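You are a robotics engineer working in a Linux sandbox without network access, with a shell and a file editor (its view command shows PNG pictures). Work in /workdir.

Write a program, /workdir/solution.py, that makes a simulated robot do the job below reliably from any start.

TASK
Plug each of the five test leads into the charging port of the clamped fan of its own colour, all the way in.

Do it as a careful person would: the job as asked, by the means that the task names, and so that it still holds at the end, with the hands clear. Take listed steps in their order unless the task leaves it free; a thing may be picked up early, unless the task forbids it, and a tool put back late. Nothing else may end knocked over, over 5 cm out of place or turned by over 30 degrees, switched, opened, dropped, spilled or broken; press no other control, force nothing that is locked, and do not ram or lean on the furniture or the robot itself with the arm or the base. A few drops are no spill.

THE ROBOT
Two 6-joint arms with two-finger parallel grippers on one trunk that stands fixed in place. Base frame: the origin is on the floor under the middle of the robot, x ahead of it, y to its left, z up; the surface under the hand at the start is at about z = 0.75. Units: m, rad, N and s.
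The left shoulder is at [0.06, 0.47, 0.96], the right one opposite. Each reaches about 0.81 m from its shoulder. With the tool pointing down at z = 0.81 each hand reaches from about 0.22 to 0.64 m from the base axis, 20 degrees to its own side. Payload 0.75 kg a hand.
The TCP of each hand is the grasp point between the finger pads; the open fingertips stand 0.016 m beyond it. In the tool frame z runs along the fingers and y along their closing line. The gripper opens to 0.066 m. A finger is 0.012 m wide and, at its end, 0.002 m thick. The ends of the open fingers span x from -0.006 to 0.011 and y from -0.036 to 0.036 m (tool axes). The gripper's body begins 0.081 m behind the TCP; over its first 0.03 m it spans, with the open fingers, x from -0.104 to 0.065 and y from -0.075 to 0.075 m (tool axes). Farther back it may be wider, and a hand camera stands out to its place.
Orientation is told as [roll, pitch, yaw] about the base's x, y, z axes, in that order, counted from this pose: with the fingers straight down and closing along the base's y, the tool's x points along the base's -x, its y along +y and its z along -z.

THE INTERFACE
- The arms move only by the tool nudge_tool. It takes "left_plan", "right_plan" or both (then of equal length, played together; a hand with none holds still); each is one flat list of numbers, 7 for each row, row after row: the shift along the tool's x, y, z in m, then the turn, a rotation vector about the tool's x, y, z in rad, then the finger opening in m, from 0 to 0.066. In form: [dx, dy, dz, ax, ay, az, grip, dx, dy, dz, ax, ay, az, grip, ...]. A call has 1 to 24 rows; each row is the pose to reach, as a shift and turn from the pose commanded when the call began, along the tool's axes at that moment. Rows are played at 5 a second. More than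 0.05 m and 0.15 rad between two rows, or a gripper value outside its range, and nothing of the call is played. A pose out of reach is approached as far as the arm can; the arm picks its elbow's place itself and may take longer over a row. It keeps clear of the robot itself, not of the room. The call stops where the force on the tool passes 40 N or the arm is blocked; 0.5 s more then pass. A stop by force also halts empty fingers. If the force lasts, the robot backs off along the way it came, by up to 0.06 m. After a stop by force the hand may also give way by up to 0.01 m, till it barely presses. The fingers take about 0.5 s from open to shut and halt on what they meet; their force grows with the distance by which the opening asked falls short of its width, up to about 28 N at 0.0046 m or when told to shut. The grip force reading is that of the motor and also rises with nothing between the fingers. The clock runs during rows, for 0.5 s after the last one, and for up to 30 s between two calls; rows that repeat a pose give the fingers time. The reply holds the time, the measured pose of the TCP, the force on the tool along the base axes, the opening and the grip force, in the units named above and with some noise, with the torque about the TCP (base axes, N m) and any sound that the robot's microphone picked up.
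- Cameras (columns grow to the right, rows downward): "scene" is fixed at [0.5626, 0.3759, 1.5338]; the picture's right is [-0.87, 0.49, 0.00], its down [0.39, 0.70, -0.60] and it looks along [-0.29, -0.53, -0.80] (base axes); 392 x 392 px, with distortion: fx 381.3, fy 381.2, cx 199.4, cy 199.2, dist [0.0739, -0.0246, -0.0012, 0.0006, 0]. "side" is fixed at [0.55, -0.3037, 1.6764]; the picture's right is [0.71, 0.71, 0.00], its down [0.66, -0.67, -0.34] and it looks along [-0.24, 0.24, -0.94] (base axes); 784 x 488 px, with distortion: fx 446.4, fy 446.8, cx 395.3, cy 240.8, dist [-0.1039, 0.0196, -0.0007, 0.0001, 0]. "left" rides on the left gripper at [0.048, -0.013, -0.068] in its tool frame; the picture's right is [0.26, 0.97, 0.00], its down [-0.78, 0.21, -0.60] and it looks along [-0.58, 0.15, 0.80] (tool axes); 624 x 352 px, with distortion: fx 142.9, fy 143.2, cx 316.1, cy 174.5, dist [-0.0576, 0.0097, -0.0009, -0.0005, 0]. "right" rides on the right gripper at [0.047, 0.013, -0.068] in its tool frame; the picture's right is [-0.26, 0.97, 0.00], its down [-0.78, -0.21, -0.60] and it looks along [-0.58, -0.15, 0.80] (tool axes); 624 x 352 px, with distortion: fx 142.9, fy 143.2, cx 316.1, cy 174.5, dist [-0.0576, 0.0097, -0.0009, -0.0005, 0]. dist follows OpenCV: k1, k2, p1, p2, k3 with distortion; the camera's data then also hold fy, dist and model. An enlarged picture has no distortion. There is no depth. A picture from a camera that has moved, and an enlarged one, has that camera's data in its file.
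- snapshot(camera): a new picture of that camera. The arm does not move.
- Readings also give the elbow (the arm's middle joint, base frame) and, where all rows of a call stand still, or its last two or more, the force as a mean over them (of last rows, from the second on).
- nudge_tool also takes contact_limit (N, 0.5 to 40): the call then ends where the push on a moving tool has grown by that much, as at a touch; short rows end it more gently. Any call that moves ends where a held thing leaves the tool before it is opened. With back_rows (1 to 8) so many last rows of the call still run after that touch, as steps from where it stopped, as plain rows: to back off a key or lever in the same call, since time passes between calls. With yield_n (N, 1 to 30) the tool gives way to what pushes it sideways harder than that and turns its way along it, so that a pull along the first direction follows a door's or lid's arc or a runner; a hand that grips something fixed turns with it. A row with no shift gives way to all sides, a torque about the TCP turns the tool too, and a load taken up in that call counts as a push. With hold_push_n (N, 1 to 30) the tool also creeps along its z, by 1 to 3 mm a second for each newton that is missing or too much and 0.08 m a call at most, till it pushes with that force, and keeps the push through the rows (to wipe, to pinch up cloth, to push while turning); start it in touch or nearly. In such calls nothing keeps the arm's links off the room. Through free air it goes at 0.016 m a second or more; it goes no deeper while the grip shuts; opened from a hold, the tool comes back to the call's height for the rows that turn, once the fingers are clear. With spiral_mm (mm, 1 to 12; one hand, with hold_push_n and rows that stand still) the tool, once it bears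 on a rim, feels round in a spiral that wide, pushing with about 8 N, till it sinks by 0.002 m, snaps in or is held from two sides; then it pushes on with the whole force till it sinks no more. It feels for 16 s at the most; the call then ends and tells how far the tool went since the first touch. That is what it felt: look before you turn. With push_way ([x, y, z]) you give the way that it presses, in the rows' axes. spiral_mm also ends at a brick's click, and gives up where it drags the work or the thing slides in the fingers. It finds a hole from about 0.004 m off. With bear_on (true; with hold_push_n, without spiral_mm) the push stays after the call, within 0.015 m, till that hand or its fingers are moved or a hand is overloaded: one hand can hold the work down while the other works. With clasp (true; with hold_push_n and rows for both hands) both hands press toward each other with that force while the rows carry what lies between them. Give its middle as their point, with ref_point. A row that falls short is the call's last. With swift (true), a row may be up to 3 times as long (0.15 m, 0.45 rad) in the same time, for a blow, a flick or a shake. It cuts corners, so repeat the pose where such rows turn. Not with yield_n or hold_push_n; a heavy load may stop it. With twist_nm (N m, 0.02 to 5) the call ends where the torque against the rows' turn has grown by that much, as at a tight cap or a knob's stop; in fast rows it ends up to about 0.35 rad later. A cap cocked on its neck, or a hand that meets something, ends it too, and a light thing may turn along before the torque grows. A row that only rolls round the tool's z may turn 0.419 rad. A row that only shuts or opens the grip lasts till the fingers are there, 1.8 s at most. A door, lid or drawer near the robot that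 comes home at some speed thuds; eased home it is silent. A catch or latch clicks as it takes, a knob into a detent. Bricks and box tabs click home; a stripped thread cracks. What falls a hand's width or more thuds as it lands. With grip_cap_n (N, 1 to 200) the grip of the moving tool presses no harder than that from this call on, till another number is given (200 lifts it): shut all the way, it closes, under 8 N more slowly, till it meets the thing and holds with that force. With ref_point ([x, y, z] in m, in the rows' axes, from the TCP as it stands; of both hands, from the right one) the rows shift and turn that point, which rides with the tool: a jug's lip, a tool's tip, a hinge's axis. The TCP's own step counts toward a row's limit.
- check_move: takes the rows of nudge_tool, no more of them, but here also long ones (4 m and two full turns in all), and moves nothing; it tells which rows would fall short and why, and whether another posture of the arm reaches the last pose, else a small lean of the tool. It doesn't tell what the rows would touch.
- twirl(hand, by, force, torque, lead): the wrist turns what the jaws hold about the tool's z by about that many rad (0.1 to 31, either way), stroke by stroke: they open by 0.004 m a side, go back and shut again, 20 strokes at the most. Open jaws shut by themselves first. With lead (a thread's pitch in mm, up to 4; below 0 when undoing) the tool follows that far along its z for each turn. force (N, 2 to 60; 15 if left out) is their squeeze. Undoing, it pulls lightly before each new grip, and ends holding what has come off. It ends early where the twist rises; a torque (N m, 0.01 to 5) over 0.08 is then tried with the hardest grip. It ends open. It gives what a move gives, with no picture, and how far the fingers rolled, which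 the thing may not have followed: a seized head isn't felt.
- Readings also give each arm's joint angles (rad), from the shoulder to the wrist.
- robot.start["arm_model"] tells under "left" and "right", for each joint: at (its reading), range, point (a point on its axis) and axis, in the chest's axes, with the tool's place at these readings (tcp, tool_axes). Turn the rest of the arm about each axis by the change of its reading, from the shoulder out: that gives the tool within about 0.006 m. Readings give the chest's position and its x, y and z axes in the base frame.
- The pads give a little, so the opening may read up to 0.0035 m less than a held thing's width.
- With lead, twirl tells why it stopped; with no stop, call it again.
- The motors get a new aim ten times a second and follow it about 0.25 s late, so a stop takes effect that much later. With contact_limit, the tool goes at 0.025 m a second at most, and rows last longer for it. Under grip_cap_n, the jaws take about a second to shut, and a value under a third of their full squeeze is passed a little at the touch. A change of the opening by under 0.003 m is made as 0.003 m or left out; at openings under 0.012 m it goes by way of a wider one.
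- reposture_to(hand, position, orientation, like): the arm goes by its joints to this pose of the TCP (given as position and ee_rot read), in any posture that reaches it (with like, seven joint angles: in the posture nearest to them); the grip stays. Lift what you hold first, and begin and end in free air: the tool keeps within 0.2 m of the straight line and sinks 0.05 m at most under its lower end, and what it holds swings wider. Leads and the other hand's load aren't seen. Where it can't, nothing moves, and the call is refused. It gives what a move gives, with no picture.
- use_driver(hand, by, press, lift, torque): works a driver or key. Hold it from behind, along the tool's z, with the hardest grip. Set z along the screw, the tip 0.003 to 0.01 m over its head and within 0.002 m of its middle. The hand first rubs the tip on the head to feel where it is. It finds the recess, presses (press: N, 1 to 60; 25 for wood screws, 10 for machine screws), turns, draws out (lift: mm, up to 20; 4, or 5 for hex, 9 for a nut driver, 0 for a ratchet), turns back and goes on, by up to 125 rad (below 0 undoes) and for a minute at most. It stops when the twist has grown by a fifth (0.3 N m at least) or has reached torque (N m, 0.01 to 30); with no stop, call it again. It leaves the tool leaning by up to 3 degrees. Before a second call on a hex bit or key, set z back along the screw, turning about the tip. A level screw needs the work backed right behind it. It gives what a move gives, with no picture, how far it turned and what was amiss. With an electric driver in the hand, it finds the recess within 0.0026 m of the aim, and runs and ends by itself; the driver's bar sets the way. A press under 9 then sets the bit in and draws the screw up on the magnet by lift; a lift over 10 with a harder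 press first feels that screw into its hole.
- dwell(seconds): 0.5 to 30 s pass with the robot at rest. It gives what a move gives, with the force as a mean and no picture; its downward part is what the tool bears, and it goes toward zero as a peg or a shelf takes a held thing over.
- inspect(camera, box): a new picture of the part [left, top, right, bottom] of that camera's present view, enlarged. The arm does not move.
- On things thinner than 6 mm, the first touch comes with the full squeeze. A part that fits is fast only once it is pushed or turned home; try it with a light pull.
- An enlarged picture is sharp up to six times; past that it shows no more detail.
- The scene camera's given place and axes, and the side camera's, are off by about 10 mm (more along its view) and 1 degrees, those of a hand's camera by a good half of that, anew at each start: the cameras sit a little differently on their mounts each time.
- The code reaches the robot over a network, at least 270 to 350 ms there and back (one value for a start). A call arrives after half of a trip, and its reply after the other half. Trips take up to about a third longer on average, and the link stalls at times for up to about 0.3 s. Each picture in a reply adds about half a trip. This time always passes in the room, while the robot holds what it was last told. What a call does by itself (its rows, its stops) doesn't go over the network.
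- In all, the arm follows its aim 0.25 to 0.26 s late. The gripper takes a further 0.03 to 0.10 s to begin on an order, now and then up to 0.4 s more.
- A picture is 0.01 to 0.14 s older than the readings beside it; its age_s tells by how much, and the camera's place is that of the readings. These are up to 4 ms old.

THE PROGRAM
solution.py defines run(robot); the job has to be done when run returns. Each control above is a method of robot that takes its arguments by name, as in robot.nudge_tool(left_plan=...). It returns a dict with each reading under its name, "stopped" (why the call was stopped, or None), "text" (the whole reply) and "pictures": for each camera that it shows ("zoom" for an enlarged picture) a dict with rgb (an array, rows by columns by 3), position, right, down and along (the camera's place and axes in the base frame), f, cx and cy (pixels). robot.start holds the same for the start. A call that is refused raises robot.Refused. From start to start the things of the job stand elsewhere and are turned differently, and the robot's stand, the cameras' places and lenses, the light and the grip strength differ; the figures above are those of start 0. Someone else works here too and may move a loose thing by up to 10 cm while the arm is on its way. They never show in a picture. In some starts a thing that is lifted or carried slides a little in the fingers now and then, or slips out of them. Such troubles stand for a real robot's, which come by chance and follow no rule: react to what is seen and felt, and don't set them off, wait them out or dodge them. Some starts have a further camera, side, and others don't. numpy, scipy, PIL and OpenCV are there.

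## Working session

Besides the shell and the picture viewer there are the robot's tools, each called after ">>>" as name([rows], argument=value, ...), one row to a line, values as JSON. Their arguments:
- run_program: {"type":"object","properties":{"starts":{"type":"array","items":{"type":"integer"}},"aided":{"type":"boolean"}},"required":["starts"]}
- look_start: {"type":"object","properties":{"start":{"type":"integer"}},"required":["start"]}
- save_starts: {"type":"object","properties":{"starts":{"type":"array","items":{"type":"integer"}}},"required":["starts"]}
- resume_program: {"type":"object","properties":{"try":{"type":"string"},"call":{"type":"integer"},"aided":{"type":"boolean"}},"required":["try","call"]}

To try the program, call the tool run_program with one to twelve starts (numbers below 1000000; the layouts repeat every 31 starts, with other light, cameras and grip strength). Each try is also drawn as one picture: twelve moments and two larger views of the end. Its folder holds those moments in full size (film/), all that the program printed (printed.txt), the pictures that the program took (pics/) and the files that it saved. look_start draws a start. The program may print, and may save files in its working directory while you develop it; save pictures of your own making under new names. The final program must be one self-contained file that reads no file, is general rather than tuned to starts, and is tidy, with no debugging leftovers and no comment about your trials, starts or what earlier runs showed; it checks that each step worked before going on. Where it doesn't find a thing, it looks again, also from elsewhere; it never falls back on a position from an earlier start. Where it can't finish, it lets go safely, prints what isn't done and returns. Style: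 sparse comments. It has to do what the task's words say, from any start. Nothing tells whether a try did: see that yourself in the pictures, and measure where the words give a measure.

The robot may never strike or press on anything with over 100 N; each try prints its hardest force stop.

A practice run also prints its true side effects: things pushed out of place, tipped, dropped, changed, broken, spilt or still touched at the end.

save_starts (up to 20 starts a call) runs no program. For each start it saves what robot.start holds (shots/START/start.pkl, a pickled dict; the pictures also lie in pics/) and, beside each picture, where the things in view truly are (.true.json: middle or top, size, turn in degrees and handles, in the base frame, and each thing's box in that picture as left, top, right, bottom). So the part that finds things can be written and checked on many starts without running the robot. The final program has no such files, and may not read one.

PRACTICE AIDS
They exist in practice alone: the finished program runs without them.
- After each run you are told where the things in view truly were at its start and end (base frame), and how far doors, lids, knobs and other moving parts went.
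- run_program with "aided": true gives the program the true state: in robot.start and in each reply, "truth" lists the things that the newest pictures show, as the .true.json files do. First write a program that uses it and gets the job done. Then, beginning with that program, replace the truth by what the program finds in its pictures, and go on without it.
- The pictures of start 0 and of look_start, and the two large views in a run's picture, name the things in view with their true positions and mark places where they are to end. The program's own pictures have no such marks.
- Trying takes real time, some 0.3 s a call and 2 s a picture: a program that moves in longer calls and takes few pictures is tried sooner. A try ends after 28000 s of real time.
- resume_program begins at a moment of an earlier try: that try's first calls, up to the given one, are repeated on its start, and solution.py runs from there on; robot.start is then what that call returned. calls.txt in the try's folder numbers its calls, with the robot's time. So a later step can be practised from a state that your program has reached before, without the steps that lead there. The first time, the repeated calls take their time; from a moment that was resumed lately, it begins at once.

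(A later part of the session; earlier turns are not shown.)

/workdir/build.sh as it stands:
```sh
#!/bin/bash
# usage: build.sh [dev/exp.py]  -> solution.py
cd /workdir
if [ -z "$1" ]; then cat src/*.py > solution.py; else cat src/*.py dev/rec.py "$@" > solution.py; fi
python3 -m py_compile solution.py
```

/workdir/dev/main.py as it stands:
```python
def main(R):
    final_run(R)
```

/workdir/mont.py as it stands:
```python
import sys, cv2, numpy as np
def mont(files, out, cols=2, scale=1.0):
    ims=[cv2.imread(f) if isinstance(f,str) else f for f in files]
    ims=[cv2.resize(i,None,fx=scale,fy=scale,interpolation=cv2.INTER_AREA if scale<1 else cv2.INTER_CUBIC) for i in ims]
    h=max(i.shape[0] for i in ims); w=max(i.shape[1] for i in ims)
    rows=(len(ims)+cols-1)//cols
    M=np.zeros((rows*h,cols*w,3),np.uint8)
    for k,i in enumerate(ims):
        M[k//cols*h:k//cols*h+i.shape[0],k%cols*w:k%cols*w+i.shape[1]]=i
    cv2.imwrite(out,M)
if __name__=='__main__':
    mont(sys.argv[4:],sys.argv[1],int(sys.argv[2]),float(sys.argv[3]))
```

>>> run_program(starts=[35,41,40,33,64,37], aided=true)

```text
start 35: the program ran to its end; ended at 720 s after 463 calls; force stops 0; side effects: none; picture: runs/036_start35/film.png
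truly, at the start (base frame, m): black test lead middle [0.401, 0.178, 0.753]; black plug middle [0.397, 0.153, 0.754], turned -87.0 degrees; pink test lead middle [0.409, 0.112, 0.753]; pink plug middle [0.419, 0.093, 0.754], turned -94.0 degrees; white test lead middle [0.411, 0.025, 0.753]; white plug middle [0.43, 0.001, 0.754], turned -95.0 degrees; blue test lead middle [0.415, -0.077, 0.753]; blue plug middle [0.444, -0.113, 0.754], turned -95.0 degrees; yellow test lead middle [0.412, -0.147, 0.753]; yellow plug middle [0.434, -0.167, 0.754], turned -84.0 degrees
truly, at the end (base frame, m): black test lead middle [0.421, 0.134, 0.789]; black plug middle [0.441, 0.08, 0.817], turned -90.0 degrees; pink test lead middle [0.431, 0.153, 0.781]; pink plug middle [0.441, 0.16, 0.817], turned -90.0 degrees; white test lead middle [0.419, -0.027, 0.785]; white plug middle [0.441, -0.08, 0.817], turned -90.0 degrees; blue test lead middle [0.419, -0.105, 0.784]; blue plug middle [0.441, -0.16, 0.817], turned -90.0 degrees; yellow test lead middle [0.442, -0.058, 0.771]; yellow plug middle [0.441, 0.0, 0.817], turned -90.0 degrees
plan 0
blue lead: the hand was stopped while carrying
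pink lead: the hand was stopped while carrying
All five leads are plugged in.

start 41: the program ran to its end; ended at 942 s after 612 calls; force stops 0; side effects: none; picture: runs/036_start41/film.png
truly, at the start (base frame, m): black test lead middle [0.356, 0.212, 0.753]; black plug middle [0.365, 0.172, 0.754], turned -95.0 degrees; pink test lead middle [0.346, 0.152, 0.753]; pink plug middle [0.32, 0.129, 0.754], turned -87.0 degrees; white test lead middle [0.366, 0.051, 0.753]; white plug middle [0.396, 0.023, 0.754], turned -86.0 degrees; blue test lead middle [0.364, -0.034, 0.753]; blue plug middle [0.389, -0.069, 0.754], turned -90.0 degrees; yellow test lead middle [0.349, -0.089, 0.753]; yellow plug middle [0.34, -0.117, 0.754], turned -95.0 degrees
truly, at the end (base frame, m): black test lead middle [0.37, 0.183, 0.787]; black plug middle [0.391, 0.13, 0.817], turned -90.0 degrees; pink test lead middle [0.383, 0.2, 0.783]; pink plug middle [0.391, 0.21, 0.817], turned -90.0 degrees; white test lead middle [0.37, 0.025, 0.783]; white plug middle [0.391, -0.03, 0.816], turned -90.0 degrees; blue test lead middle [0.37, -0.056, 0.786]; blue plug middle [0.391, -0.11, 0.817], turned -90.0 degrees; yellow test lead middle [0.388, -0.01, 0.774]; yellow plug middle [0.391, 0.05, 0.817], turned -90.0 degrees
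plan 2
black lead: the hand was stopped while carrying
yellow lead: the hand was stopped while carrying
All five leads are plugged in.

start 40: the program ran to its end; ended at 3612 s after 2832 calls; force stops 0; side effects: none; picture: runs/036_start40/film.png
truly, at the start (base frame, m): black test lead middle [0.363, 0.166, 0.753]; black plug middle [0.389, 0.138, 0.754], turned -89.0 degrees; pink test lead middle [0.361, 0.097, 0.753]; pink plug middle [0.38, 0.069, 0.754], turned -94.0 degrees; white test lead middle [0.353, 0.021, 0.753]; white plug middle [0.355, -0.005, 0.754], turned -93.0 degrees; blue test lead middle [0.368, -0.045, 0.753]; blue plug middle [0.391, -0.062, 0.754], turned -91.0 degrees; yellow test lead middle [0.367, -0.122, 0.753]; yellow plug middle [0.391, -0.142, 0.754], turned -96.0 degrees
truly, at the end (base frame, m): black test lead middle [0.369, 0.135, 0.785]; black plug middle [0.391, 0.08, 0.817], turned -90.0 degrees; pink test lead middle [0.38, 0.153, 0.779]; pink plug middle [0.391, 0.16, 0.817], turned -90.0 degrees; white test lead middle [0.389, -0.052, 0.778]; white plug middle [0.391, -0.08, 0.817], turned -90.0 degrees; blue test lead middle [0.369, -0.116, 0.757]; blue plug middle [0.321, -0.097, 0.757], turned -48.0 degrees; yellow test lead middle [0.396, -0.057, 0.77]; yellow plug middle [0.391, 0.0, 0.817], turned -90.0 degrees
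plan 1
white lead: the hand was stopped while carrying
yellow lead: the hand was stopped while carrying
blue lead: the plug is out of reach
blue lead: the fingers did not close on the plug
blue lead: the fingers did not close on the plug
blue lead: the fingers did not close on the plug
blue lead: the fingers did not close on the plug
blue lead: the fingers did not close on the plug
blue lead: the fingers did not close on the plug
blue lead: the fingers did not close on the plug
blue lead: the fingers did not close on the plug
Not plugged in: blue

start 33: the program ran to its end; ended at 2020 s after 1116 calls; force stops 0; side effects: none; picture: runs/036_start33/film.png
truly, at the start (base frame, m): black test lead middle [0.348, 0.163, 0.753]; black plug middle [0.333, 0.122, 0.754], turned -92.0 degrees; pink test lead middle [0.364, 0.099, 0.753]; pink plug middle [0.391, 0.093, 0.754], turned -91.0 degrees; white test lead middle [0.347, 0.015, 0.753]; white plug middle [0.327, -0.016, 0.754], turned -90.0 degrees; blue test lead middle [0.351, -0.059, 0.753]; blue plug middle [0.346, -0.089, 0.754], turned -95.0 degrees; yellow test lead middle [0.348, -0.14, 0.753]; yellow plug middle [0.334, -0.172, 0.754], turned -96.0 degrees
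truly, at the end (base frame, m): black test lead middle [0.37, 0.136, 0.788]; black plug middle [0.391, 0.08, 0.817], turned -90.0 degrees; pink test lead middle [0.379, 0.151, 0.778]; pink plug middle [0.391, 0.16, 0.817], turned -90.0 degrees; white test lead middle [0.38, -0.034, 0.773]; white plug middle [0.408, -0.052, 0.76], turned -66.0 degrees; blue test lead middle [0.37, -0.107, 0.787]; blue plug middle [0.391, -0.16, 0.817], turned -90.0 degrees; yellow test lead middle [0.391, -0.059, 0.773]; yellow plug middle [0.391, 0.0, 0.817], turned -90.0 degrees
plan 3
pink lead: the hand was stopped while carrying
yellow lead: the hand was stopped while carrying
yellow lead: the plug is out of reach
yellow lead: the plug is out of reach
yellow lead: the fingers did not close on the plug
white lead: the plug was not found
white lead: the plug was not found
white lead: the plug was not found
white lead: the plug is out of reach
white lead: the plug is out of reach
white lead: the plug is out of reach
white lead: the plug is out of reach
white lead: the plug was not found
white lead: the plug is out of reach
Not plugged in: white

start 64: the program ran to its end; ended at 1303 s after 787 calls; force stops 0; side effects: none; picture: runs/036_start64/film.png
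truly, at the start (base frame, m): black test lead middle [0.348, 0.163, 0.753]; black plug middle [0.333, 0.122, 0.754], turned -92.0 degrees; pink test lead middle [0.364, 0.099, 0.753]; pink plug middle [0.391, 0.093, 0.754], turned -91.0 degrees; white test lead middle [0.347, 0.015, 0.753]; white plug middle [0.327, -0.016, 0.754], turned -90.0 degrees; blue test lead middle [0.351, -0.059, 0.753]; blue plug middle [0.346, -0.089, 0.754], turned -95.0 degrees; yellow test lead middle [0.348, -0.14, 0.753]; yellow plug middle [0.334, -0.172, 0.754], turned -96.0 degrees
truly, at the end (base frame, m): black test lead middle [0.371, 0.134, 0.784]; black plug middle [0.391, 0.08, 0.817], turned -90.0 degrees; pink test lead middle [0.399, 0.164, 0.769]; pink plug middle [0.391, 0.16, 0.817], turned -90.0 degrees; white test lead middle [0.371, -0.025, 0.789]; white plug middle [0.391, -0.08, 0.817], turned -90.0 degrees; blue test lead middle [0.37, -0.102, 0.789]; blue plug middle [0.391, -0.16, 0.817], turned -90.0 degrees; yellow test lead middle [0.389, -0.061, 0.775]; yellow plug middle [0.391, 0.0, 0.817], turned -90.0 degrees
plan 4
pink lead: the hand was stopped while carrying
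yellow lead: the hand was stopped while carrying
All five leads are plugged in.

start 37: the program ran to its end; ended at 764 s after 475 calls; force stops 0; side effects: none; picture: runs/036_start37/film.png
truly, at the start (base frame, m): black test lead middle [0.356, 0.219, 0.753]; black plug middle [0.366, 0.188, 0.754], turned -91.0 degrees; pink test lead middle [0.351, 0.161, 0.753]; pink plug middle [0.342, 0.137, 0.754], turned -97.0 degrees; white test lead middle [0.348, 0.082, 0.753]; white plug middle [0.326, 0.061, 0.754], turned -94.0 degrees; blue test lead middle [0.368, -0.033, 0.753]; blue plug middle [0.4, -0.062, 0.754], turned -85.0 degrees; yellow test lead middle [0.347, -0.107, 0.753]; yellow plug middle [0.331, -0.142, 0.754], turned -83.0 degrees
truly, at the end (base frame, m): black test lead middle [0.37, 0.183, 0.788]; black plug middle [0.391, 0.13, 0.817], turned -90.0 degrees; pink test lead middle [0.38, 0.2, 0.784]; pink plug middle [0.391, 0.21, 0.817], turned -90.0 degrees; white test lead middle [0.374, 0.023, 0.792]; white plug middle [0.391, -0.03, 0.817], turned -90.0 degrees; blue test lead middle [0.369, -0.055, 0.785]; blue plug middle [0.391, -0.11, 0.817], turned -90.0 degrees; yellow test lead middle [0.39, -0.01, 0.777]; yellow plug middle [0.391, 0.05, 0.817], turned -90.0 degrees
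plan 5
pink lead: the hand was stopped while carrying
yellow lead: the hand was stopped while carrying
All five leads are plugged in.
```

```bash
cd /workdir; grep -vE '^\[[0-9]+\] +([0-9]+\.[0-9] |pull)' runs/036_start40/full.txt | cut -c1-130 | sed -n '/injected drop yellow/,$p' | head -120
```

```text
[315] TROUBLE injected drop yellow over 0.45
[317] TROUBLE yellow the hand was stopped while carrying
[326]   seen yellow 0.99 [ -49.5 -147. ] -0.59
[326] TROUBLE unplug blue
[329] seated blue 0.88 0.96 [  0.6  -0.1  -0.5 -14.6  16.2  -3. ]
[338] pick [-0.   0.5  1.5] 0.0113
[342]    ! steer heard: pop
[349] held 0.85 [  0.8  -0.1   0.1   9.6 -43.    0.3] 0.0113
[360]   seen blue 0.99 [-57.   -4.5] 0.39
[363]   seen yellow 1.0 [ -61.5 -109.5] -1.18
[363] plan 3.3 yellow>-223 blue yellow
[363] TAKE yellow right pitch 0.35 to [ -37.5 -223.   -62.2]
[366] lying 0.68 [ -60.2 -108.8   -0.1] [ 0.    0.04 -1.06]
[373] pick [ 0.5 -0.8  0.9] 0.0113
[375] held 0.81 [  0.8  -0.3   0.1  -4.5 -26.3 -12.6] 0.0113
[385]   seen yellow 1.0 [ -55.5 -222. ] -0.39
[385] plan 0.3 blue yellow
[385] TAKE blue right pitch 0.35 to [   6.5 -160.     0. ]
[388] sight True [1.1 0.1]
[391] lying 0.0 [-35.3 -13.2  -0.1] [-0.  -0.  -2.8]
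[393] lying 0.0 [-35.5 -12.4  -0.1] [-0.   -0.01 -2.92]
[395]   seen blue 0.95 [ -72.  -109.5] -1.57
[395] plan 0.2 blue yellow
[395] TROUBLE blue the plug is out of reach
[398]   seen blue 0.98 [ -72.  -106.5] 1.37
[398] plan 0.2 blue yellow
[398] TAKE blue right pitch 0.35 to [   6.5 -160.     0. ]
[401] sight True [-1.2  0.1]
[404] lying 0.73 [ -72.8 -104.3    1.5] [-0.04  0.22  1.34]
[412] pick [ 0.5 -0.4  1.7] 0.0113
[414] held 0.72 [ 1.3  0.3  2.1 17.4 -9.6 15.2] 0.0113
[417] held 0.64 [ -0.2   0.2   0.3  17.3 -11.5   6.9] 0.0113
[431]    ! steer heard: snap
[432] push True [7.7 0.1 0.5] heard: snap sighted
[437] seated blue 0.91 0.98 [  1.   -0.6  -0.6 -13.3  26.2 -12. ]
[437] plan 0.2 yellow
[437] TAKE yellow right pitch 0.35 to [6.5 0.  0. ]
[440] sight True [0.2 0.9]
[443] lying 0.0 [ -64.6 -200.6   -0. ] [-0.   0.   2.4]
[445] lying 0.0 [ -64.8 -201.6    0. ] [-0.    0.    2.47]
[450]   seen yellow 0.9 [ -39. -180.] 1.37
[450] TROUBLE unplug blue
[453] seated blue 0.92 0.96 [  0.8  -0.3  -0.8 -13.4  26.9  -6.3]
[460] pick [1.  0.2 0.6] 0.0113
[464]    ! steer heard: pop
[471] held 0.86 [  0.9  -0.1   0.5  -0.1 -40.4  -0. ] 0.0113
[482]   seen blue 0.97 [-57.  -6.] 0.0
[485]   seen yellow 1.0 [ -91.5 -132. ] -0.39
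[485] plan 3.3 yellow>-223 blue yellow
[485] TAKE yellow right pitch 0.35 to [ -37.5 -223.   -62.2]
[488] lying 0.8 [ -88.5 -131.2    0.6] [ 0.06  0.01 -0.47]
[495] pick [0.8 0.6 0.7] 0.0113
[497] held 0.84 [ 0.9  0.  -0.4 -8.7 -4.4  8.7] 0.0113
[507]   seen yellow 1.0 [ -57.  -217.5] -0.2
[507] plan 0.33 blue yellow
[507] TAKE blue right pitch 0.35 to [   6.5 -160.     0. ]
[510] sight True [-1.2  2.5]
[513] lying 0.0 [-40.4 -17.5  -0.1] [-0.   -0.   -2.61]
[515] lying 0.0 [-40.6 -18.1  -0.1] [-0.  -0.  -2.6]
[517]   seen blue 0.88 [-72.  -55.5] 0.2
[517] TROUBLE unplug white
[520] seated white 0.83 0.97 [  -4.3   -0.2   -1.9  -66.2 -213.8   -8.9]
[529]    ! set_grip heard: pop
[529] pick [-0.8  0.9  1.3] 0.0113
[536] held 0.79 [  -0.8    0.     2.1   17.6 -214.2   -4.9] 0.0113
[546]   seen white 0.99 [-51.  -16.5] 0.59
[549]   seen blue 0.9 [-84. -48.] 0.98
[549] plan 0.23 blue white yellow
[549] TAKE blue right pitch 0.35 to [   6.5 -160.     0. ]
[552] sight True [-0.4 -0.4]
[555] lying 0.92 [-86.8 -49.4   3.3] [-0.81  0.01  0.69]
[555] plan 0.23 blue white yellow
[555] TAKE blue right pitch 0.35 to [   6.5 -160.     0. ]
[558] sight True [0.3 0.5]
[560]    ! travel right hand out of reach, approached as far as the arm can: row 4 (row 4: the arm would meet the robot's body; sh
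[561]    ! travel right hand out of reach, approached as far as the arm can: row 1 (row 1: the arm would meet the robot's body; sh
[562]    ! travel right hand out of reach, approached as far as the arm can: row 1 (row 1: the arm would meet the robot's body; sh
[563]    ! travel right hand out of reach, approached as far as the arm can: row 1 (row 1: the arm would meet the robot's body; sh
[564]    ! travel right hand out of reach, approached as far as the arm can: row 1 (row 1: the arm would meet the robot's body; sh
[565] lying 0.9 [-86.1 -49.6   3. ] [-0.73  0.    0.7 ]
[566]    ! grasp right hand out of reach, approached as far as the arm can: row 1 (row 1: the arm would meet the robot's body; sho
[567]    ! grasp right hand out of reach, approached as far as the arm can: row 1 (row 1: the arm would meet the robot's body; sho
[568]    ! grasp right hand out of reach, approached as far as the arm can: row 1 (row 1: the arm would meet the robot's body; sho
[569]    ! grasp right hand out of reach, approached as far as the arm can: row 1 (row 1: the arm would meet the robot's body; sho
[570]    ! grasp right hand out of reach, approached as far as the arm can: row 1 (row 1: the arm would meet the robot's body; sho
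[571]    ! grasp right hand out of reach, approached as far as the arm can: row 1 (row 1: the arm would meet the robot's body; sho
[572]    ! grasp right hand out of reach, approached as far as the arm can: row 1 (row 1: the arm would meet the robot's body; sho
[573]    ! grasp right hand out of reach, approached as far as the arm can: row 1 (row 1: the arm would meet the robot's body; sho
[574]    ! grasp right hand out of reach, approached as far as the arm can: row 1 (row 1: the arm would meet the robot's body; sho
[575]    ! steer right hand out of reach, approached as far as the arm can: row 1 (row 1: the arm would meet the robot's body; sho
[576]    ! steer right hand out of reach, approached as far as the arm can: row 1 (row 1: the arm would meet the robot's body; sho
[577]    ! steer right hand out of reach, approached as far as the arm can: row 1 (row 1: the arm would meet the robot's body; sho
[578]    ! steer right hand out of reach, approached as far as the arm can: row 1 (row 1: the arm would meet the robot's body; sho
[579]    ! steer right hand out of reach, approached as far as the arm can: row 1 (row 1: the arm would meet the robot's body; sho
[580]    ! steer right hand out of reach, approached as far as the arm can: row 1 (row 1: the arm would meet the robot's body; sho
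[581]    ! steer right hand out of reach, approached as far as the arm can: row 1 (row 1: the arm would meet the robot's body; sho
[582]    ! steer right hand out of reach, approached as far as the arm can: row 1 (row 1: the arm would meet the robot's body; sho
[583]    ! steer right hand out of reach, approached as far as the arm can: row 1 (row 1: the arm would meet the robot's body; sho
[584]    ! steer right hand out of reach, approached as far as the arm can: row 1 (row 1: the arm would meet the robot's body; sho
[585]    ! steer right hand out of reach, approached as far as the arm can: row 1 (row 1: the arm would meet the robot's body; sho
[586]    ! steer right hand out of reach, approached as far as the arm can: row 1 (row 1: the arm would meet the robot's body; sho
[587]    ! steer right hand out of reach, approached as far as the arm can: row 1 (row 1: the arm would meet the robot's body; sho
[588]    ! steer right hand out of reach, approached as far as the arm can: row 1 (row 1: the arm would meet the robot's body; sho
[589]    ! steer right hand out of reach, approached as far as the arm can: row 1 (row 1: the arm would meet the robot's body; sho
[590]    ! steer right hand out of reach, approached as far as the arm can: row 1 (row 1: the arm would meet the robot's body; sho
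[591]    ! steer right hand out of reach, approached as far as the arm can: row 1 (row 1: the arm would meet the robot's body; sho
[592]    ! steer right hand out of reach, approached as far as the arm can: row 1 (row 1: the arm would meet the robot's body; sho
[593]    ! steer right hand out of reach, approached as far as the arm can: row 1 (row 1: the arm would meet the robot's body; sho
[594]    ! steer right hand out of reach, approached as far as the arm can: row 1 (row 1: the arm would meet the robot's body; sho
[595]    ! steer right hand out of reach, approached as far as the arm can: row 1 (row 1: the arm would meet the robot's body; sho
[596]    ! steer right hand out of reach, approached as far as the arm can: row 1 (row 1: the arm would meet the robot's body; sho
[597]    ! steer right hand out of reach, approached as far as the arm can: row 1 (row 1: the arm would meet the robot's body; sho
[598]    ! steer right hand out of reach, approached as far as the arm can: row 1 (row 1: the arm would meet the robot's body; sho
[599]    ! steer right hand out of reach, approached as far as the arm can: row 1 (row 1: the arm would meet the robot's body; sho
[600]    ! steer right hand out of reach, approached as far as the arm can: row 1 (row 1: the arm would meet the robot's body; sho
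[601]    ! steer right hand out of reach, approached as far as the arm can: row 1 (row 1: the arm would meet the robot's body; sho
[602]    ! steer right hand out of reach, approached as far as the arm can: row 1 (row 1: the arm would meet the robot's body; sho
[603]    ! steer right hand out of reach, approached as far as the arm can: row 1 (row 1: the arm would meet the robot's body; sho
[604]    ! steer right hand out of reach, approached as far as the arm can: row 1 (row 1: the arm would meet the robot's body; sho
[605]    ! steer right hand out of reach, approached as far as the arm can: row 1 (row 1: the arm would meet the robot's body; sho
```

```bash
cd /workdir; cat show.py; cat dev/t_drop.py; cat dev/common.py
```

```text
import sys,pickle,cv2,numpy as np
from mont import mont
def load(run): return pickle.load(open(f'/workdir/runs/{run}/log.pkl','rb'))
if __name__=='__main__':
    L=load(sys.argv[1]); cols=int(sys.argv[2]); sc=float(sys.argv[3]); sel=sys.argv[4:]
    if 'kind' in L[0]: L=[(i,e['tag'],e['cam']) for i,e in enumerate([e for e in L if e['kind']=='pic'])]
    else: L=[(i,e['tag'],next(iter(e['r']['pictures'].values()))) for i,e in enumerate(L) if e['name'] in ('inspect','snapshot')]
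    ims=[]
    for i,tag,c in L:
        if sel and str(i) not in sel and not any(s==tag or (s.endswith('*') and str(tag).startswith(s[:-1])) for s in sel): continue
        im=cv2.cvtColor(np.ascontiguousarray(c['rgb']),cv2.COLOR_RGB2BGR)
        cv2.putText(im,f"{i} {tag}",(4,int(16/min(sc,1))),0,0.5/min(sc,1),(0,255,255),1 if sc>.6 else 2); ims.append(im)
    mont(ims,'v/a.png',cols,sc)
from dev.common import *
import re
for run in allruns(*sys.argv[1:]):
    L=load(run); print('==',run); lines=open(f'runs/{run}/full.txt').read().split('\n'); on=0
    for l in lines:
        if not l: continue
        n=int(l[1:l.index(']')]); t=l.split('] ',1)[1]
        if 'injected' in t:
            col=t.split()[3]; on=9; e=next(e for e in L[n+3:] if tru(e['r'].get('truth'),col+' plug') and e['name']=='inspect'); tt=tru(e['r']['truth'],col+' plug')
            print('\n',n,t[17:],'-> true',mm(np.array(tt['centre'])-origin(run)).round(),tt['yaw']+90,tt.get('tilt'),end=' | ')
        elif on and re.match(r' *(seen|lying|TROUBLE|pick|push|!)',t) and 'carrying' not in t:
            print(n,re.sub(r' +',' ',t).replace('the plug is ','')[:52],end='; '); on-=1
            if t.startswith('push True'): on=0
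    print()
import sys,glob,pickle,time
sys.path.insert(0,'/workdir')
for _f in sorted(glob.glob('/workdir/src/*.py')): exec(compile(open(_f).read(),_f,'exec'))
from show import load
from mont import mont
np.set_printoptions(precision=4,suppress=True,linewidth=170)
def readpose(r,side): return pose(Rotation.from_euler('xyz',r[side+'_ee_rot']).as_matrix()@FINGERS_DOWN,r[side+'_position'])
def bgr(v,gamma=1.0): return cv2.cvtColor((255*(np.clip(v.rgb if hasattr(v,'rgb') else v,0,255)/255)**gamma).astype(np.uint8),cv2.COLOR_RGB2BGR)
def poly(im,uv,col=(0,0,255),closed=True): cv2.polylines(im,[np.round(np.asarray(uv)*16).astype(np.int32)],closed,col,1,16,4)
def dots(im,uv,col=(0,0,255),r=1):
    for p in np.reshape(uv,(-1,2)): cv2.circle(im,tuple(np.round(p*16).astype(int).tolist()),int(r*16),col,-1,16,4)
def label(im,t,y=18,s=0.6): cv2.putText(im,t,(4,y),0,s,(0,255,255),1,16)
_s=open('/workdir/dev/rec.py').read(); exec(_s[:_s.index('_look = Arm.look')])
def pics(run,tags=None):
    return [(i,e) for i,e in enumerate(load(run)) if e['name'] in ('inspect','snapshot') and (tags is None or e['tag'] in tags)]
def pview(e): return View(next(iter(e['r']['pictures'].values())))
def state(run,name='state.pkl'):
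    st=undump(open(f'/workdir/runs/{run}/{name}','rb').read()); P=[pview(e) for i,e in pics(run)]
    def fill(o):
        if isinstance(o,View):
            for p in P:
                if np.allclose(p.read,o.read,atol=1e-7) and np.allclose(p.c,o.c) and np.allclose(p.f,o.f): o.rgb=p.rgb; P.remove(p); break
        elif isinstance(o,(list,tuple)):
            for x in o: fill(x)
    for v in st.values(): fill(v)
    if 'S' in st: st['S'].arm=st['A']
    return st
def draw_plug(v,T,blockers=(),k=2,size=(460,540),gamma=1.0):
    im=cv2.resize(bgr(v,gamma),None,fx=k,fy=k,interpolation=cv2.INTER_CUBIC); p,n=plug_edges(v,T,4); uv=v.project(apply(T,p))
    dots(im,uv[clear_of(blockers,uv,2)]*k+(k-1)/2,(0,0,255),1)
    return cv2.getRectSubPix(im,size,tuple(map(float,v.project(apply(T,(-.016,0,0)))*k)))
def shots(runs,tags):
    import os
    for run in runs:
        f=f'/workdir/runs/{run}/ctx.pkl'; C=pickle.load(open(f,'rb')) if os.path.exists(f) else {}
        P0=load(run)[0]['r']['pictures']; cast={s:colour_cast(View(P0[s]).rgb) for s in ('left','right') if s in P0}
        for i,e in pics(run,tags):
            c=C.get(i) or e.get('ctx')
            if c is None: continue
            v=pview(e); v.rgb=balanced(v.rgb,cast.get(e['kw']['camera'],np.zeros(3))); v.width=c['width']; c=dict(c,run=run,i=i,view=v,truth=e['r'].get('truth'),tag=e['tag']); yield c
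_ORG={}
def origin(run):
    if run not in _ORG:
        for e in load(run):
            t=tru(e['r'].get('truth'),'white test lead')
            if t: g=max(t['corners'],key=lambda p:p[0]); _ORG[run]=np.array([g[0]-.05,g[1]-.02,.8165]); break
    return _ORG[run]
def true_plug(c,colour):
    t=tru(c['truth'],colour+' plug')
    if t: return pose(turn(np.radians(t['yaw']+90)*Z),np.array(t['centre'])-origin(c['run']))@pose(position=-PLUG_MIDDLE)
def allruns(*pre): return sorted(os.path.basename(os.path.dirname(f)) for p in pre for f in glob.glob(f'/workdir/runs/{p}*/log.pkl'))
import os
```

```bash
cd /workdir; grep -E '^\[(560|566|575)\]' runs/036_start40/full.txt | cut -c1-400; echo; grep -vE '^\[[0-9]+\] +([0-9]+\.[0-9] |pull|!)' runs/036_start33/full.txt | cut -c1-110 | sed -n '/injected drop yellow/,$p' | head -110
```

```text
[560]    ! travel right hand out of reach, approached as far as the arm can: row 4 (row 4: the arm would meet the robot's body; short by 0.008 m and 0.0 rad)
[566]    ! grasp right hand out of reach, approached as far as the arm can: row 1 (row 1: the arm would meet the robot's body; short by 0.009 m and 0.0 rad)
[575]    ! steer right hand out of reach, approached as far as the arm can: row 1 (row 1: the arm would meet the robot's body; short by 0.003 m and 0.0 rad)

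[264] TROUBLE injected drop yellow port 0
[266] TROUBLE yellow the hand was stopped while carrying
[272]   seen yellow 0.82 [-46.5 -12. ] -0.39
[272] plan 0.0 yellow pink
[272] TAKE yellow right pitch 0.35 to [6.5 0.  0. ]
[275] sight True [0.2 0.1]
[277] lying 0.33 [-53.1 -24.3  21.3] [ 0.49  0.61 -0.81]
[279] lying 0.46 [-39.8 -27.9   2.5] [-0.53  0.33 -0.95]
[279] plan 0.0 yellow pink
[279] TROUBLE yellow the plug is out of reach
[288]   seen yellow 0.92 [-22.5 -34.5] 0.79
[288] plan 0.0 yellow pink
[288] TROUBLE yellow the plug is out of reach
[288] TROUBLE unplug white
[291] seated white 0.9 0.99 [ 0.1 -0.2 -0.2  7.2 20.8 -0.1]
[298] pick [-0.3  0.2  0.3] 0.0112
[309] held 0.84 [  0.4  -0.    0.2  -4.5 -27.8  -4.7] 0.0112
[331]   seen white 0.85 [-54.  -19.5] 0.59
[335]   seen yellow 1.0 [-66.  -43.5] -1.37
[335] plan 7.0 white yellow pink
[335] TAKE white right pitch 0.35 to [  6.5 -80.    0. ]
[338] sight True [-0.8 -0.3]
[341] lying 0.89 [-59.1 -14.8   3.5] [-0.14  0.23  0.5 ]
[349] pick [ 0.4 -0.1  1.9] 0.0112
[351] held 0.82 [   1.9   -0.3    1.5   -8.3 -104.   -12.3] 0.0112
[353] held 0.86 [-0.1  0.1  0.  -2.2  4.1  4. ] 0.0112
[373] push True [ 7.7 -0.2  0.1] heard: snap sighted
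[378] seated white 0.89 0.98 [ 0.5 -0.1 -0.2 12.2 24.9  0.2]
[378] plan 0.0 yellow pink
[378] TAKE yellow left pitch 0.35 to [6.5 0.  0. ]
[382] sight True [-0.8  0.8]
[385] lying 0.63 [-57.6 -54.9   7.5] [ 0.23  0.6  -1.43]
[385] TROUBLE unplug white
[389] seated white 0.91 0.99 [ 0.2 -0.2 -0.3 11.3 28.   0. ]
[396] pick [-0.5  0.5  1.9] 0.0112
[408] held 0.84 [  0.3  -0.    0.4 -14.9 -34.7  -4. ] 0.0112
[418]   seen white 0.85 [-54.  -19.5] 0.79
[421]   seen yellow 1.0 [-73.5 -49.5] -1.57
[421] plan 7.0 white yellow pink
[421] TAKE white right pitch 0.35 to [  6.5 -80.    0. ]
[424] sight True [0.6 0. ]
[427] lying 0.92 [-56.3 -16.1   2.3] [-0.    0.21  0.67]
[434] pick [-0.6 -0.1 -0.1] 0.0112
[436] held 0.87 [ -1.5  -0.1   0.    3.  -60.2  -8.3] 0.0112
[438] held 0.85 [-0.1  0.1  0.2  2.  -7.1  6.1] 0.0112
[454] push True [ 7.2 -0.3  0.5] heard: snap sighted
[459] seated white 0.9 0.98 [ 0.7 -0.2 -0.1 17.4 23.4 -0.6]
[459] plan 0.0 yellow pink
[459] TAKE yellow right pitch 0.25 to [6.5 0.  0. ]
[462] sight True [0.4 1.2]
[465] lying 0.44 [-63.4 -56.4  11.9] [ 0.23  0.6  -1.56]
[465] TROUBLE unplug white
[468] seated white 0.87 0.98 [ 0.5 -0.2 -0.4 12.4 35.1 -0.8]
[475] pick [-0.8  0.2  1. ] 0.0112
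[488] held 0.75 [  0.1  -0.    0.4  -5.6 -23.7  -3.2] 0.0112
[510]   seen white 0.94 [-52.5 -18. ] 0.79
[514]   seen yellow 1.0 [-72. -45.] -1.37
[514] plan 7.0 white yellow pink
[514] TAKE white right pitch 0.35 to [  6.5 -80.    0. ]
[517] sight True [-1.4 -0. ]
[520] lying 0.95 [-58.8 -16.9   2.6] [0.   0.24 0.42]
[520] plan 7.0 white yellow pink
[520] TAKE white right pitch 0.35 to [  6.5 -80.    0. ]
[523] sight True [-0.6 -1.5]
[526] lying 0.93 [-58.2 -17.    2.8] [0.01 0.24 0.42]
[533] pick [0.6 0.5 0.9] 0.0112
[535] held 0.9 [  1.    0.3   0.7  -7.2 -41.   12.7] 0.0112
[537] held 0.87 [-0.  -0.  -0.   0.1 -2.  -0.1] 0.0112
[554] push True [ 7.4 -0.3  0.1] heard: snap sighted
[559] seated white 0.91 0.98 [ 0.4 -0.5 -0.3 21.3 30.2 -6. ]
[559] plan 0.0 yellow pink
[559] TAKE yellow left pitch 0.35 to [6.5 0.  0. ]
[563] sight True [-0.1 -0.2]
[566] lying 0.47 [-63.3 -58.5   3.6] [ 0.27  0.36 -1.52]
[566] plan 0.0 yellow pink
[566] TAKE yellow left pitch 0.65 to [6.5 0.  0. ]
[569] sight True [-0.   0.4]
[572] lying 0.61 [-63.8 -63.7   2.3] [ 0.31  0.66 -1.42]
[581] pick [-3.2  0.9  2.2] 0.0007
[584] TROUBLE yellow the fingers did not close on the plug
[588]   seen yellow 0.92 [-45. -48.] -1.18
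[588] plan 0.0 yellow pink
[588] TAKE yellow left pitch 0.35 to [6.5 0.  0. ]
[592] sight True [0.1 0.2]
[595] lying 0.94 [-44.  -55.7   2.2] [ 0.77  0.07 -1.02]
[595] plan 0.0 yellow pink
[595] TAKE yellow left pitch 0.45 to [6.5 0.  0. ]
[598] sight True [-0.5  1.3]
[601] lying 0.59 [-42.2 -57.    1.2] [ 0.76  0.07 -1.04]
[613] pick [-0.9  0.6  4.2] 0.0112
[615] held 0.73 [ -2.4   0.3   1.4  15.9 -74.7   2.9] 0.0112
[618] held 0.65 [ 0.2 -0.1 -0.1 12.  -1.2 -6.6] 0.0112
[634] push True [8.2 0.  0.3] heard: snap sighted
[639] seated yellow 0.91 1.0 [ 0.6  0.3 -0.6 -7.3 33.9  5.8]
[639] plan 0.0 pink
[639] TAKE pink left pitch 0.35 to [  6.5 160.    0. ]
[642] sight True [-1.3  0.7]
[644] lying 0.86 [-30.4 147.5   8.6] [-0.13  0.28  0.09]
[651] pick [-0.6 -0.5  0.7] 0.0112
[653] held 0.79 [  0.7   0.1  -0.4   1.1 -12.7   0.2] 0.0112
[655] held 0.91 [ 0.1 -0.  -0.  -0.2 -4.9 -2.9] 0.0112
[672] push True [7.6 0.3 0.1] heard: snap sighted
[677] seated pink 0.94 1.0 [ 0.8  0.6 -0.4  5.6 19.9  0.6]
[679] seated pink 0.89 1.0 [ 0.7  0.6 -0.5  5.6 24.7  1.4]
[682] seated black 0.88 0.16 [ 0.9  0.4 -0.3  4.8 14.   3.4]
[685] seated yellow 0.94 1.0 [  0.8   0.2  -0.4 -10.1  24.9   3.8]
[689] seated white 0.21 0.14 [-4.8  0.2 -0.4  0.7 18.4  2.1]
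[691] seated white 0.24 0.13 [-4.3 -0.7 -0.9 -0.1 47.1  3.2]
[694] seated blue 0.86 0.95 [ 0.3 -0.3 -0.6 11.  40.7 -0.8]
[709]   seen white 0.58 [-61.5 -31.5] -0.79
```

```bash
cd /workdir; for s in 35 41 64 37; do echo == $s; grep -E 'TROUBLE|^\[[0-9]+\] plan|heard: pop' runs/036_start$s/full.txt | cut -c1-70 | sed -n '/injected/,$p' | tr '\n' ';'; echo; done; ./build.sh dev/main.py
```

```text
== 35
[100] TROUBLE injected drop blue port 0;[102] TROUBLE blue the hand was stopped while carrying;[111] plan 1.88 blue white pink>17 black pink yellow;[149] plan 1.88 white pink>17 black pink yellow;[187] plan 1.88 pink>17 black pink yellow;[210] plan 0.3 black pink yellow;[248] plan 0.3 pink yellow;[264] TROUBLE injected drop pink over 0.5;[266] TROUBLE pink the hand was stopped while carrying;[272] TROUBLE unplug black;[286]    ! steer heard: pop;[307] plan 1.88 pink>17 black pink yellow;[328] plan 0.3 black pink yellow;[366] plan 0.3 pink yellow;[402] plan 0.2 yellow;
== 41
[198] TROUBLE injected drop black port 0;[200] TROUBLE black the hand was stopped while carrying;[206] plan 0.3 black pink yellow;[246] plan 0.3 pink yellow;[302] plan 0.2 yellow;[319] TROUBLE injected drop yellow over 0.8;[321] TROUBLE yellow the hand was stopped while carrying;[327] TROUBLE unplug white;[342]    ! steer heard: pop;[364] plan 6.1 white yellow;[403] TROUBLE unplug white;[417]    ! steer heard: pop;[439] plan 6.1 white yellow;[479] TROUBLE unplug white;[493]    ! steer heard: pop;[517] plan 6.1 white yellow;[556] plan 0.1 yellow;
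== 64
[241] TROUBLE injected drop pink over 0.8;[243] TROUBLE pink the hand was stopped while carrying;[249] TROUBLE unplug black;[263]    ! steer heard: pop;[285] plan 3.3 yellow black>223 pink black;[302] TROUBLE injected drop yellow over 0.25;[304] TROUBLE yellow the hand was stopped while carrying;[309] TROUBLE unplug blue;[323]    ! steer heard: pop;[344] plan 4.4 yellow>-223 blue yellow black>223 pink black;[366] plan 3.4 blue yellow black>223 pink black;[410] plan 3.3 yellow black>223 pink black;[452] plan 3.1 black>223 pink black;[475] plan 0.17 pink black;[512] plan 0.1 black;[522] TROUBLE unplug pink;[538]    ! steer heard: pop;[557] plan 3.1 black>223 pink black;[560] plan 3.1 black>223 pink black;[583] plan 0.1 pink black;[596] plan 0.1 pink black;[602] plan 0.1 pink black;[640] plan 0.1 black;[650] TROUBLE unplug pink;[665]    ! steer heard: pop;[685] plan 0.0 black pink;[723] plan 0.0 pink;[729] plan 0.0 pink;
== 37
[254] TROUBLE injected drop pink over 0.25;[256] TROUBLE pink the hand was stopped while carrying;[262] TROUBLE unplug black;[275]    ! steer heard: pop;[295] plan 1.88 pink>17 black pink yellow;[316] plan 0.3 black pink yellow;[355] plan 0.3 pink yellow;[394] plan 0.2 yellow;[411] TROUBLE injected drop yellow over 0.62;[413] TROUBLE yellow the hand was stopped while carrying;[419] plan 0.1 yellow;
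```

>>> run_program(starts=[12,13,14,15,16,17,18,19])

```text
start 12: the program ran to its end; ended at 518 s after 323 calls; force stops 0; side effects: none; picture: runs/037_start12/film.png
truly, at the start (base frame, m): black test lead middle [0.456, 0.13, 0.753]; black plug middle [0.465, 0.106, 0.754], turned -89.0 degrees; pink test lead middle [0.452, 0.051, 0.753]; pink plug middle [0.45, 0.031, 0.754], turned -84.0 degrees; white test lead middle [0.448, -0.047, 0.753]; white plug middle [0.43, -0.085, 0.754], turned -88.0 degrees; blue test lead middle [0.461, -0.121, 0.753]; blue plug middle [0.482, -0.145, 0.754], turned -85.0 degrees; yellow test lead middle [0.447, -0.203, 0.753]; yellow plug middle [0.429, -0.235, 0.754], turned -82.0 degrees
truly, at the end (base frame, m): black test lead middle [0.47, 0.083, 0.789]; black plug middle [0.491, 0.03, 0.817], turned -90.0 degrees; pink test lead middle [0.48, 0.101, 0.784]; pink plug middle [0.491, 0.11, 0.817], turned -90.0 degrees; white test lead middle [0.472, -0.073, 0.792]; white plug middle [0.491, -0.13, 0.817], turned -90.0 degrees; blue test lead middle [0.47, -0.155, 0.789]; blue plug middle [0.49, -0.21, 0.817], turned -91.0 degrees; yellow test lead middle [0.49, -0.11, 0.777]; yellow plug middle [0.491, -0.05, 0.817], turned -90.0 degrees
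All five leads are plugged in.

start 13: the program ran to its end; ended at 517 s after 328 calls; force stops 0; side effects: none; picture: runs/037_start13/film.png
truly, at the start (base frame, m): black test lead middle [0.408, 0.235, 0.753]; black plug middle [0.421, 0.211, 0.754], turned -94.0 degrees; pink test lead middle [0.4, 0.156, 0.753]; pink plug middle [0.389, 0.132, 0.754], turned -94.0 degrees; white test lead middle [0.4, 0.061, 0.753]; white plug middle [0.393, 0.029, 0.754], turned -90.0 degrees; blue test lead middle [0.415, 0.0, 0.753]; blue plug middle [0.438, -0.016, 0.754], turned -95.0 degrees; yellow test lead middle [0.4, -0.101, 0.753]; yellow plug middle [0.396, -0.133, 0.754], turned -88.0 degrees
truly, at the end (base frame, m): black test lead middle [0.42, 0.183, 0.789]; black plug middle [0.441, 0.13, 0.817], turned -90.0 degrees; pink test lead middle [0.43, 0.201, 0.784]; pink plug middle [0.441, 0.21, 0.817], turned -90.0 degrees; white test lead middle [0.421, 0.024, 0.789]; white plug middle [0.441, -0.03, 0.817], turned -90.0 degrees; blue test lead middle [0.419, -0.056, 0.786]; blue plug middle [0.441, -0.11, 0.817], turned -90.0 degrees; yellow test lead middle [0.44, -0.009, 0.775]; yellow plug middle [0.441, 0.05, 0.817], turned -90.0 degrees
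All five leads are plugged in.

start 14: the program ran to its end; ended at 513 s after 317 calls; force stops 0; side effects: none; picture: runs/037_start14/film.png
truly, at the start (base frame, m): black test lead middle [0.301, 0.111, 0.753]; black plug middle [0.294, 0.07, 0.754], turned -91.0 degrees; pink test lead middle [0.299, 0.046, 0.753]; pink plug middle [0.286, 0.019, 0.754], turned -86.0 degrees; white test lead middle [0.307, -0.052, 0.753]; white plug middle [0.32, -0.091, 0.754], turned -92.0 degrees; blue test lead middle [0.305, -0.109, 0.753]; blue plug middle [0.311, -0.131, 0.754], turned -90.0 degrees; yellow test lead middle [0.3, -0.22, 0.753]; yellow plug middle [0.286, -0.268, 0.754], turned -88.0 degrees
truly, at the end (base frame, m): black test lead middle [0.321, 0.084, 0.789]; black plug middle [0.341, 0.03, 0.817], turned -90.0 degrees; pink test lead middle [0.33, 0.099, 0.784]; pink plug middle [0.341, 0.11, 0.817], turned -90.0 degrees; white test lead middle [0.32, -0.077, 0.788]; white plug middle [0.341, -0.13, 0.817], turned -90.0 degrees; blue test lead middle [0.321, -0.158, 0.79]; blue plug middle [0.341, -0.21, 0.817], turned -90.0 degrees; yellow test lead middle [0.34, -0.11, 0.776]; yellow plug middle [0.341, -0.05, 0.817], turned -90.0 degrees
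All five leads are plugged in.

start 15: the program ran to its end; ended at 500 s after 316 calls; force stops 0; side effects: none; picture: runs/037_start15/film.png
truly, at the start (base frame, m): black test lead middle [0.398, 0.125, 0.753]; black plug middle [0.385, 0.093, 0.754], turned -92.0 degrees; pink test lead middle [0.402, 0.064, 0.753]; pink plug middle [0.393, 0.044, 0.754], turned -96.0 degrees; white test lead middle [0.405, -0.026, 0.753]; white plug middle [0.411, -0.05, 0.754], turned -92.0 degrees; blue test lead middle [0.401, -0.095, 0.753]; blue plug middle [0.388, -0.114, 0.754], turned -95.0 degrees; yellow test lead middle [0.397, -0.194, 0.753]; yellow plug middle [0.381, -0.226, 0.754], turned -92.0 degrees
truly, at the end (base frame, m): black test lead middle [0.421, 0.085, 0.79]; black plug middle [0.441, 0.03, 0.817], turned -90.0 degrees; pink test lead middle [0.43, 0.1, 0.784]; pink plug middle [0.441, 0.11, 0.817], turned -90.0 degrees; white test lead middle [0.421, -0.078, 0.79]; white plug middle [0.441, -0.13, 0.817], turned -90.0 degrees; blue test lead middle [0.421, -0.155, 0.791]; blue plug middle [0.441, -0.21, 0.817], turned -90.0 degrees; yellow test lead middle [0.44, -0.11, 0.777]; yellow plug middle [0.441, -0.05, 0.817], turned -90.0 degrees
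All five leads are plugged in.

start 16: the program ran to its end; ended at 555 s after 352 calls; force stops 0; side effects: none; picture: runs/037_start16/film.png
truly, at the start (base frame, m): black test lead middle [0.362, 0.091, 0.753]; black plug middle [0.379, 0.079, 0.754], turned -83.0 degrees; pink test lead middle [0.351, -0.001, 0.753]; pink plug middle [0.348, -0.025, 0.754], turned -86.0 degrees; white test lead middle [0.347, -0.093, 0.753]; white plug middle [0.329, -0.131, 0.754], turned -91.0 degrees; blue test lead middle [0.347, -0.15, 0.753]; blue plug middle [0.323, -0.16, 0.754], turned -86.0 degrees; yellow test lead middle [0.35, -0.248, 0.753]; yellow plug middle [0.343, -0.277, 0.754], turned -87.0 degrees
truly, at the end (base frame, m): black test lead middle [0.37, 0.034, 0.789]; black plug middle [0.391, -0.02, 0.817], turned -90.0 degrees; pink test lead middle [0.38, 0.051, 0.784]; pink plug middle [0.391, 0.06, 0.817], turned -90.0 degrees; white test lead middle [0.371, -0.124, 0.789]; white plug middle [0.391, -0.18, 0.817], turned -90.0 degrees; blue test lead middle [0.373, -0.205, 0.792]; blue plug middle [0.391, -0.26, 0.817], turned -90.0 degrees; yellow test lead middle [0.389, -0.161, 0.775]; yellow plug middle [0.391, -0.1, 0.817], turned -90.0 degrees
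All five leads are plugged in.

start 17: the program ran to its end; ended at 3308 s after 2231 calls; force stops 0; side effects: none; picture: runs/037_start17/film.png
truly, at the start (base frame, m): black test lead middle [0.351, 0.178, 0.753]; black plug middle [0.345, 0.152, 0.754], turned -89.0 degrees; pink test lead middle [0.36, 0.111, 0.753]; pink plug middle [0.373, 0.094, 0.754], turned -91.0 degrees; white test lead middle [0.355, -0.001, 0.753]; white plug middle [0.36, -0.037, 0.754], turned -82.0 degrees; blue test lead middle [0.348, -0.055, 0.753]; blue plug middle [0.331, -0.074, 0.754], turned -96.0 degrees; yellow test lead middle [0.352, -0.165, 0.753]; yellow plug middle [0.349, -0.203, 0.754], turned -82.0 degrees
truly, at the end (base frame, m): black test lead middle [0.355, 0.141, 0.753]; black plug middle [0.348, 0.081, 0.754], turned -102.0 degrees; pink test lead middle [0.387, 0.156, 0.793]; pink plug middle [0.39, 0.161, 0.817], turned -92.0 degrees; white test lead middle [0.37, -0.026, 0.789]; white plug middle [0.391, -0.08, 0.817], turned -90.0 degrees; blue test lead middle [0.373, -0.108, 0.791]; blue plug middle [0.391, -0.16, 0.817], turned -90.0 degrees; yellow test lead middle [0.39, -0.06, 0.775]; yellow plug middle [0.391, 0.0, 0.817], turned -90.0 degrees
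black lead: the plug did not stay in
black lead: the plug did not stay in
black lead: the plug did not stay in
black lead: the plug did not stay in
black lead: the hand was stopped
pink lead: the plug did not stay in
black lead: the plug did not stay in
pink lead: the plug did not stay in
black lead: the plug did not stay in
pink lead: the plug did not stay in
pink lead: the plug did not stay in
pink lead: the plug did not stay in
black lead: the plug did not stay in
black lead: the plug did not go in
Not plugged in: black

start 18: the program ran to its end; ended at 520 s after 329 calls; force stops 0; side effects: none; picture: runs/037_start18/film.png
truly, at the start (base frame, m): black test lead middle [0.299, 0.186, 0.753]; black plug middle [0.286, 0.17, 0.754], turned -83.0 degrees; pink test lead middle [0.315, 0.109, 0.753]; pink plug middle [0.337, 0.092, 0.754], turned -88.0 degrees; white test lead middle [0.302, 0.007, 0.753]; white plug middle [0.301, -0.025, 0.754], turned -85.0 degrees; blue test lead middle [0.297, -0.056, 0.753]; blue plug middle [0.276, -0.081, 0.754], turned -91.0 degrees; yellow test lead middle [0.31, -0.141, 0.753]; yellow plug middle [0.329, -0.168, 0.754], turned -97.0 degrees
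truly, at the end (base frame, m): black test lead middle [0.321, 0.135, 0.79]; black plug middle [0.341, 0.08, 0.817], turned -90.0 degrees; pink test lead middle [0.33, 0.154, 0.779]; pink plug middle [0.341, 0.16, 0.817], turned -90.0 degrees; white test lead middle [0.32, -0.027, 0.787]; white plug middle [0.341, -0.08, 0.817], turned -90.0 degrees; blue test lead middle [0.321, -0.103, 0.79]; blue plug middle [0.341, -0.16, 0.817], turned -90.0 degrees; yellow test lead middle [0.341, -0.059, 0.771]; yellow plug middle [0.341, 0.0, 0.817], turned -90.0 degrees
All five leads are plugged in.

start 19: the program ran to its end; ended at 472 s after 319 calls; force stops 0; side effects: none; picture: runs/037_start19/film.png
truly, at the start (base frame, m): black test lead middle [0.354, 0.17, 0.753]; black plug middle [0.358, 0.138, 0.754], turned -90.0 degrees; pink test lead middle [0.35, 0.096, 0.753]; pink plug middle [0.344, 0.066, 0.754], turned -93.0 degrees; white test lead middle [0.361, 0.006, 0.753]; white plug middle [0.383, -0.03, 0.754], turned -97.0 degrees; blue test lead middle [0.347, -0.053, 0.753]; blue plug middle [0.324, -0.079, 0.754], turned -95.0 degrees; yellow test lead middle [0.354, -0.144, 0.753]; yellow plug middle [0.358, -0.167, 0.754], turned -86.0 degrees
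truly, at the end (base frame, m): black test lead middle [0.37, 0.133, 0.789]; black plug middle [0.391, 0.08, 0.817], turned -90.0 degrees; pink test lead middle [0.38, 0.15, 0.783]; pink plug middle [0.391, 0.16, 0.817], turned -90.0 degrees; white test lead middle [0.369, -0.026, 0.785]; white plug middle [0.391, -0.08, 0.817], turned -90.0 degrees; blue test lead middle [0.371, -0.102, 0.792]; blue plug middle [0.391, -0.16, 0.817], turned -90.0 degrees; yellow test lead middle [0.39, -0.06, 0.773]; yellow plug middle [0.391, 0.0, 0.817], turned -90.0 degrees
All five leads are plugged in.
```

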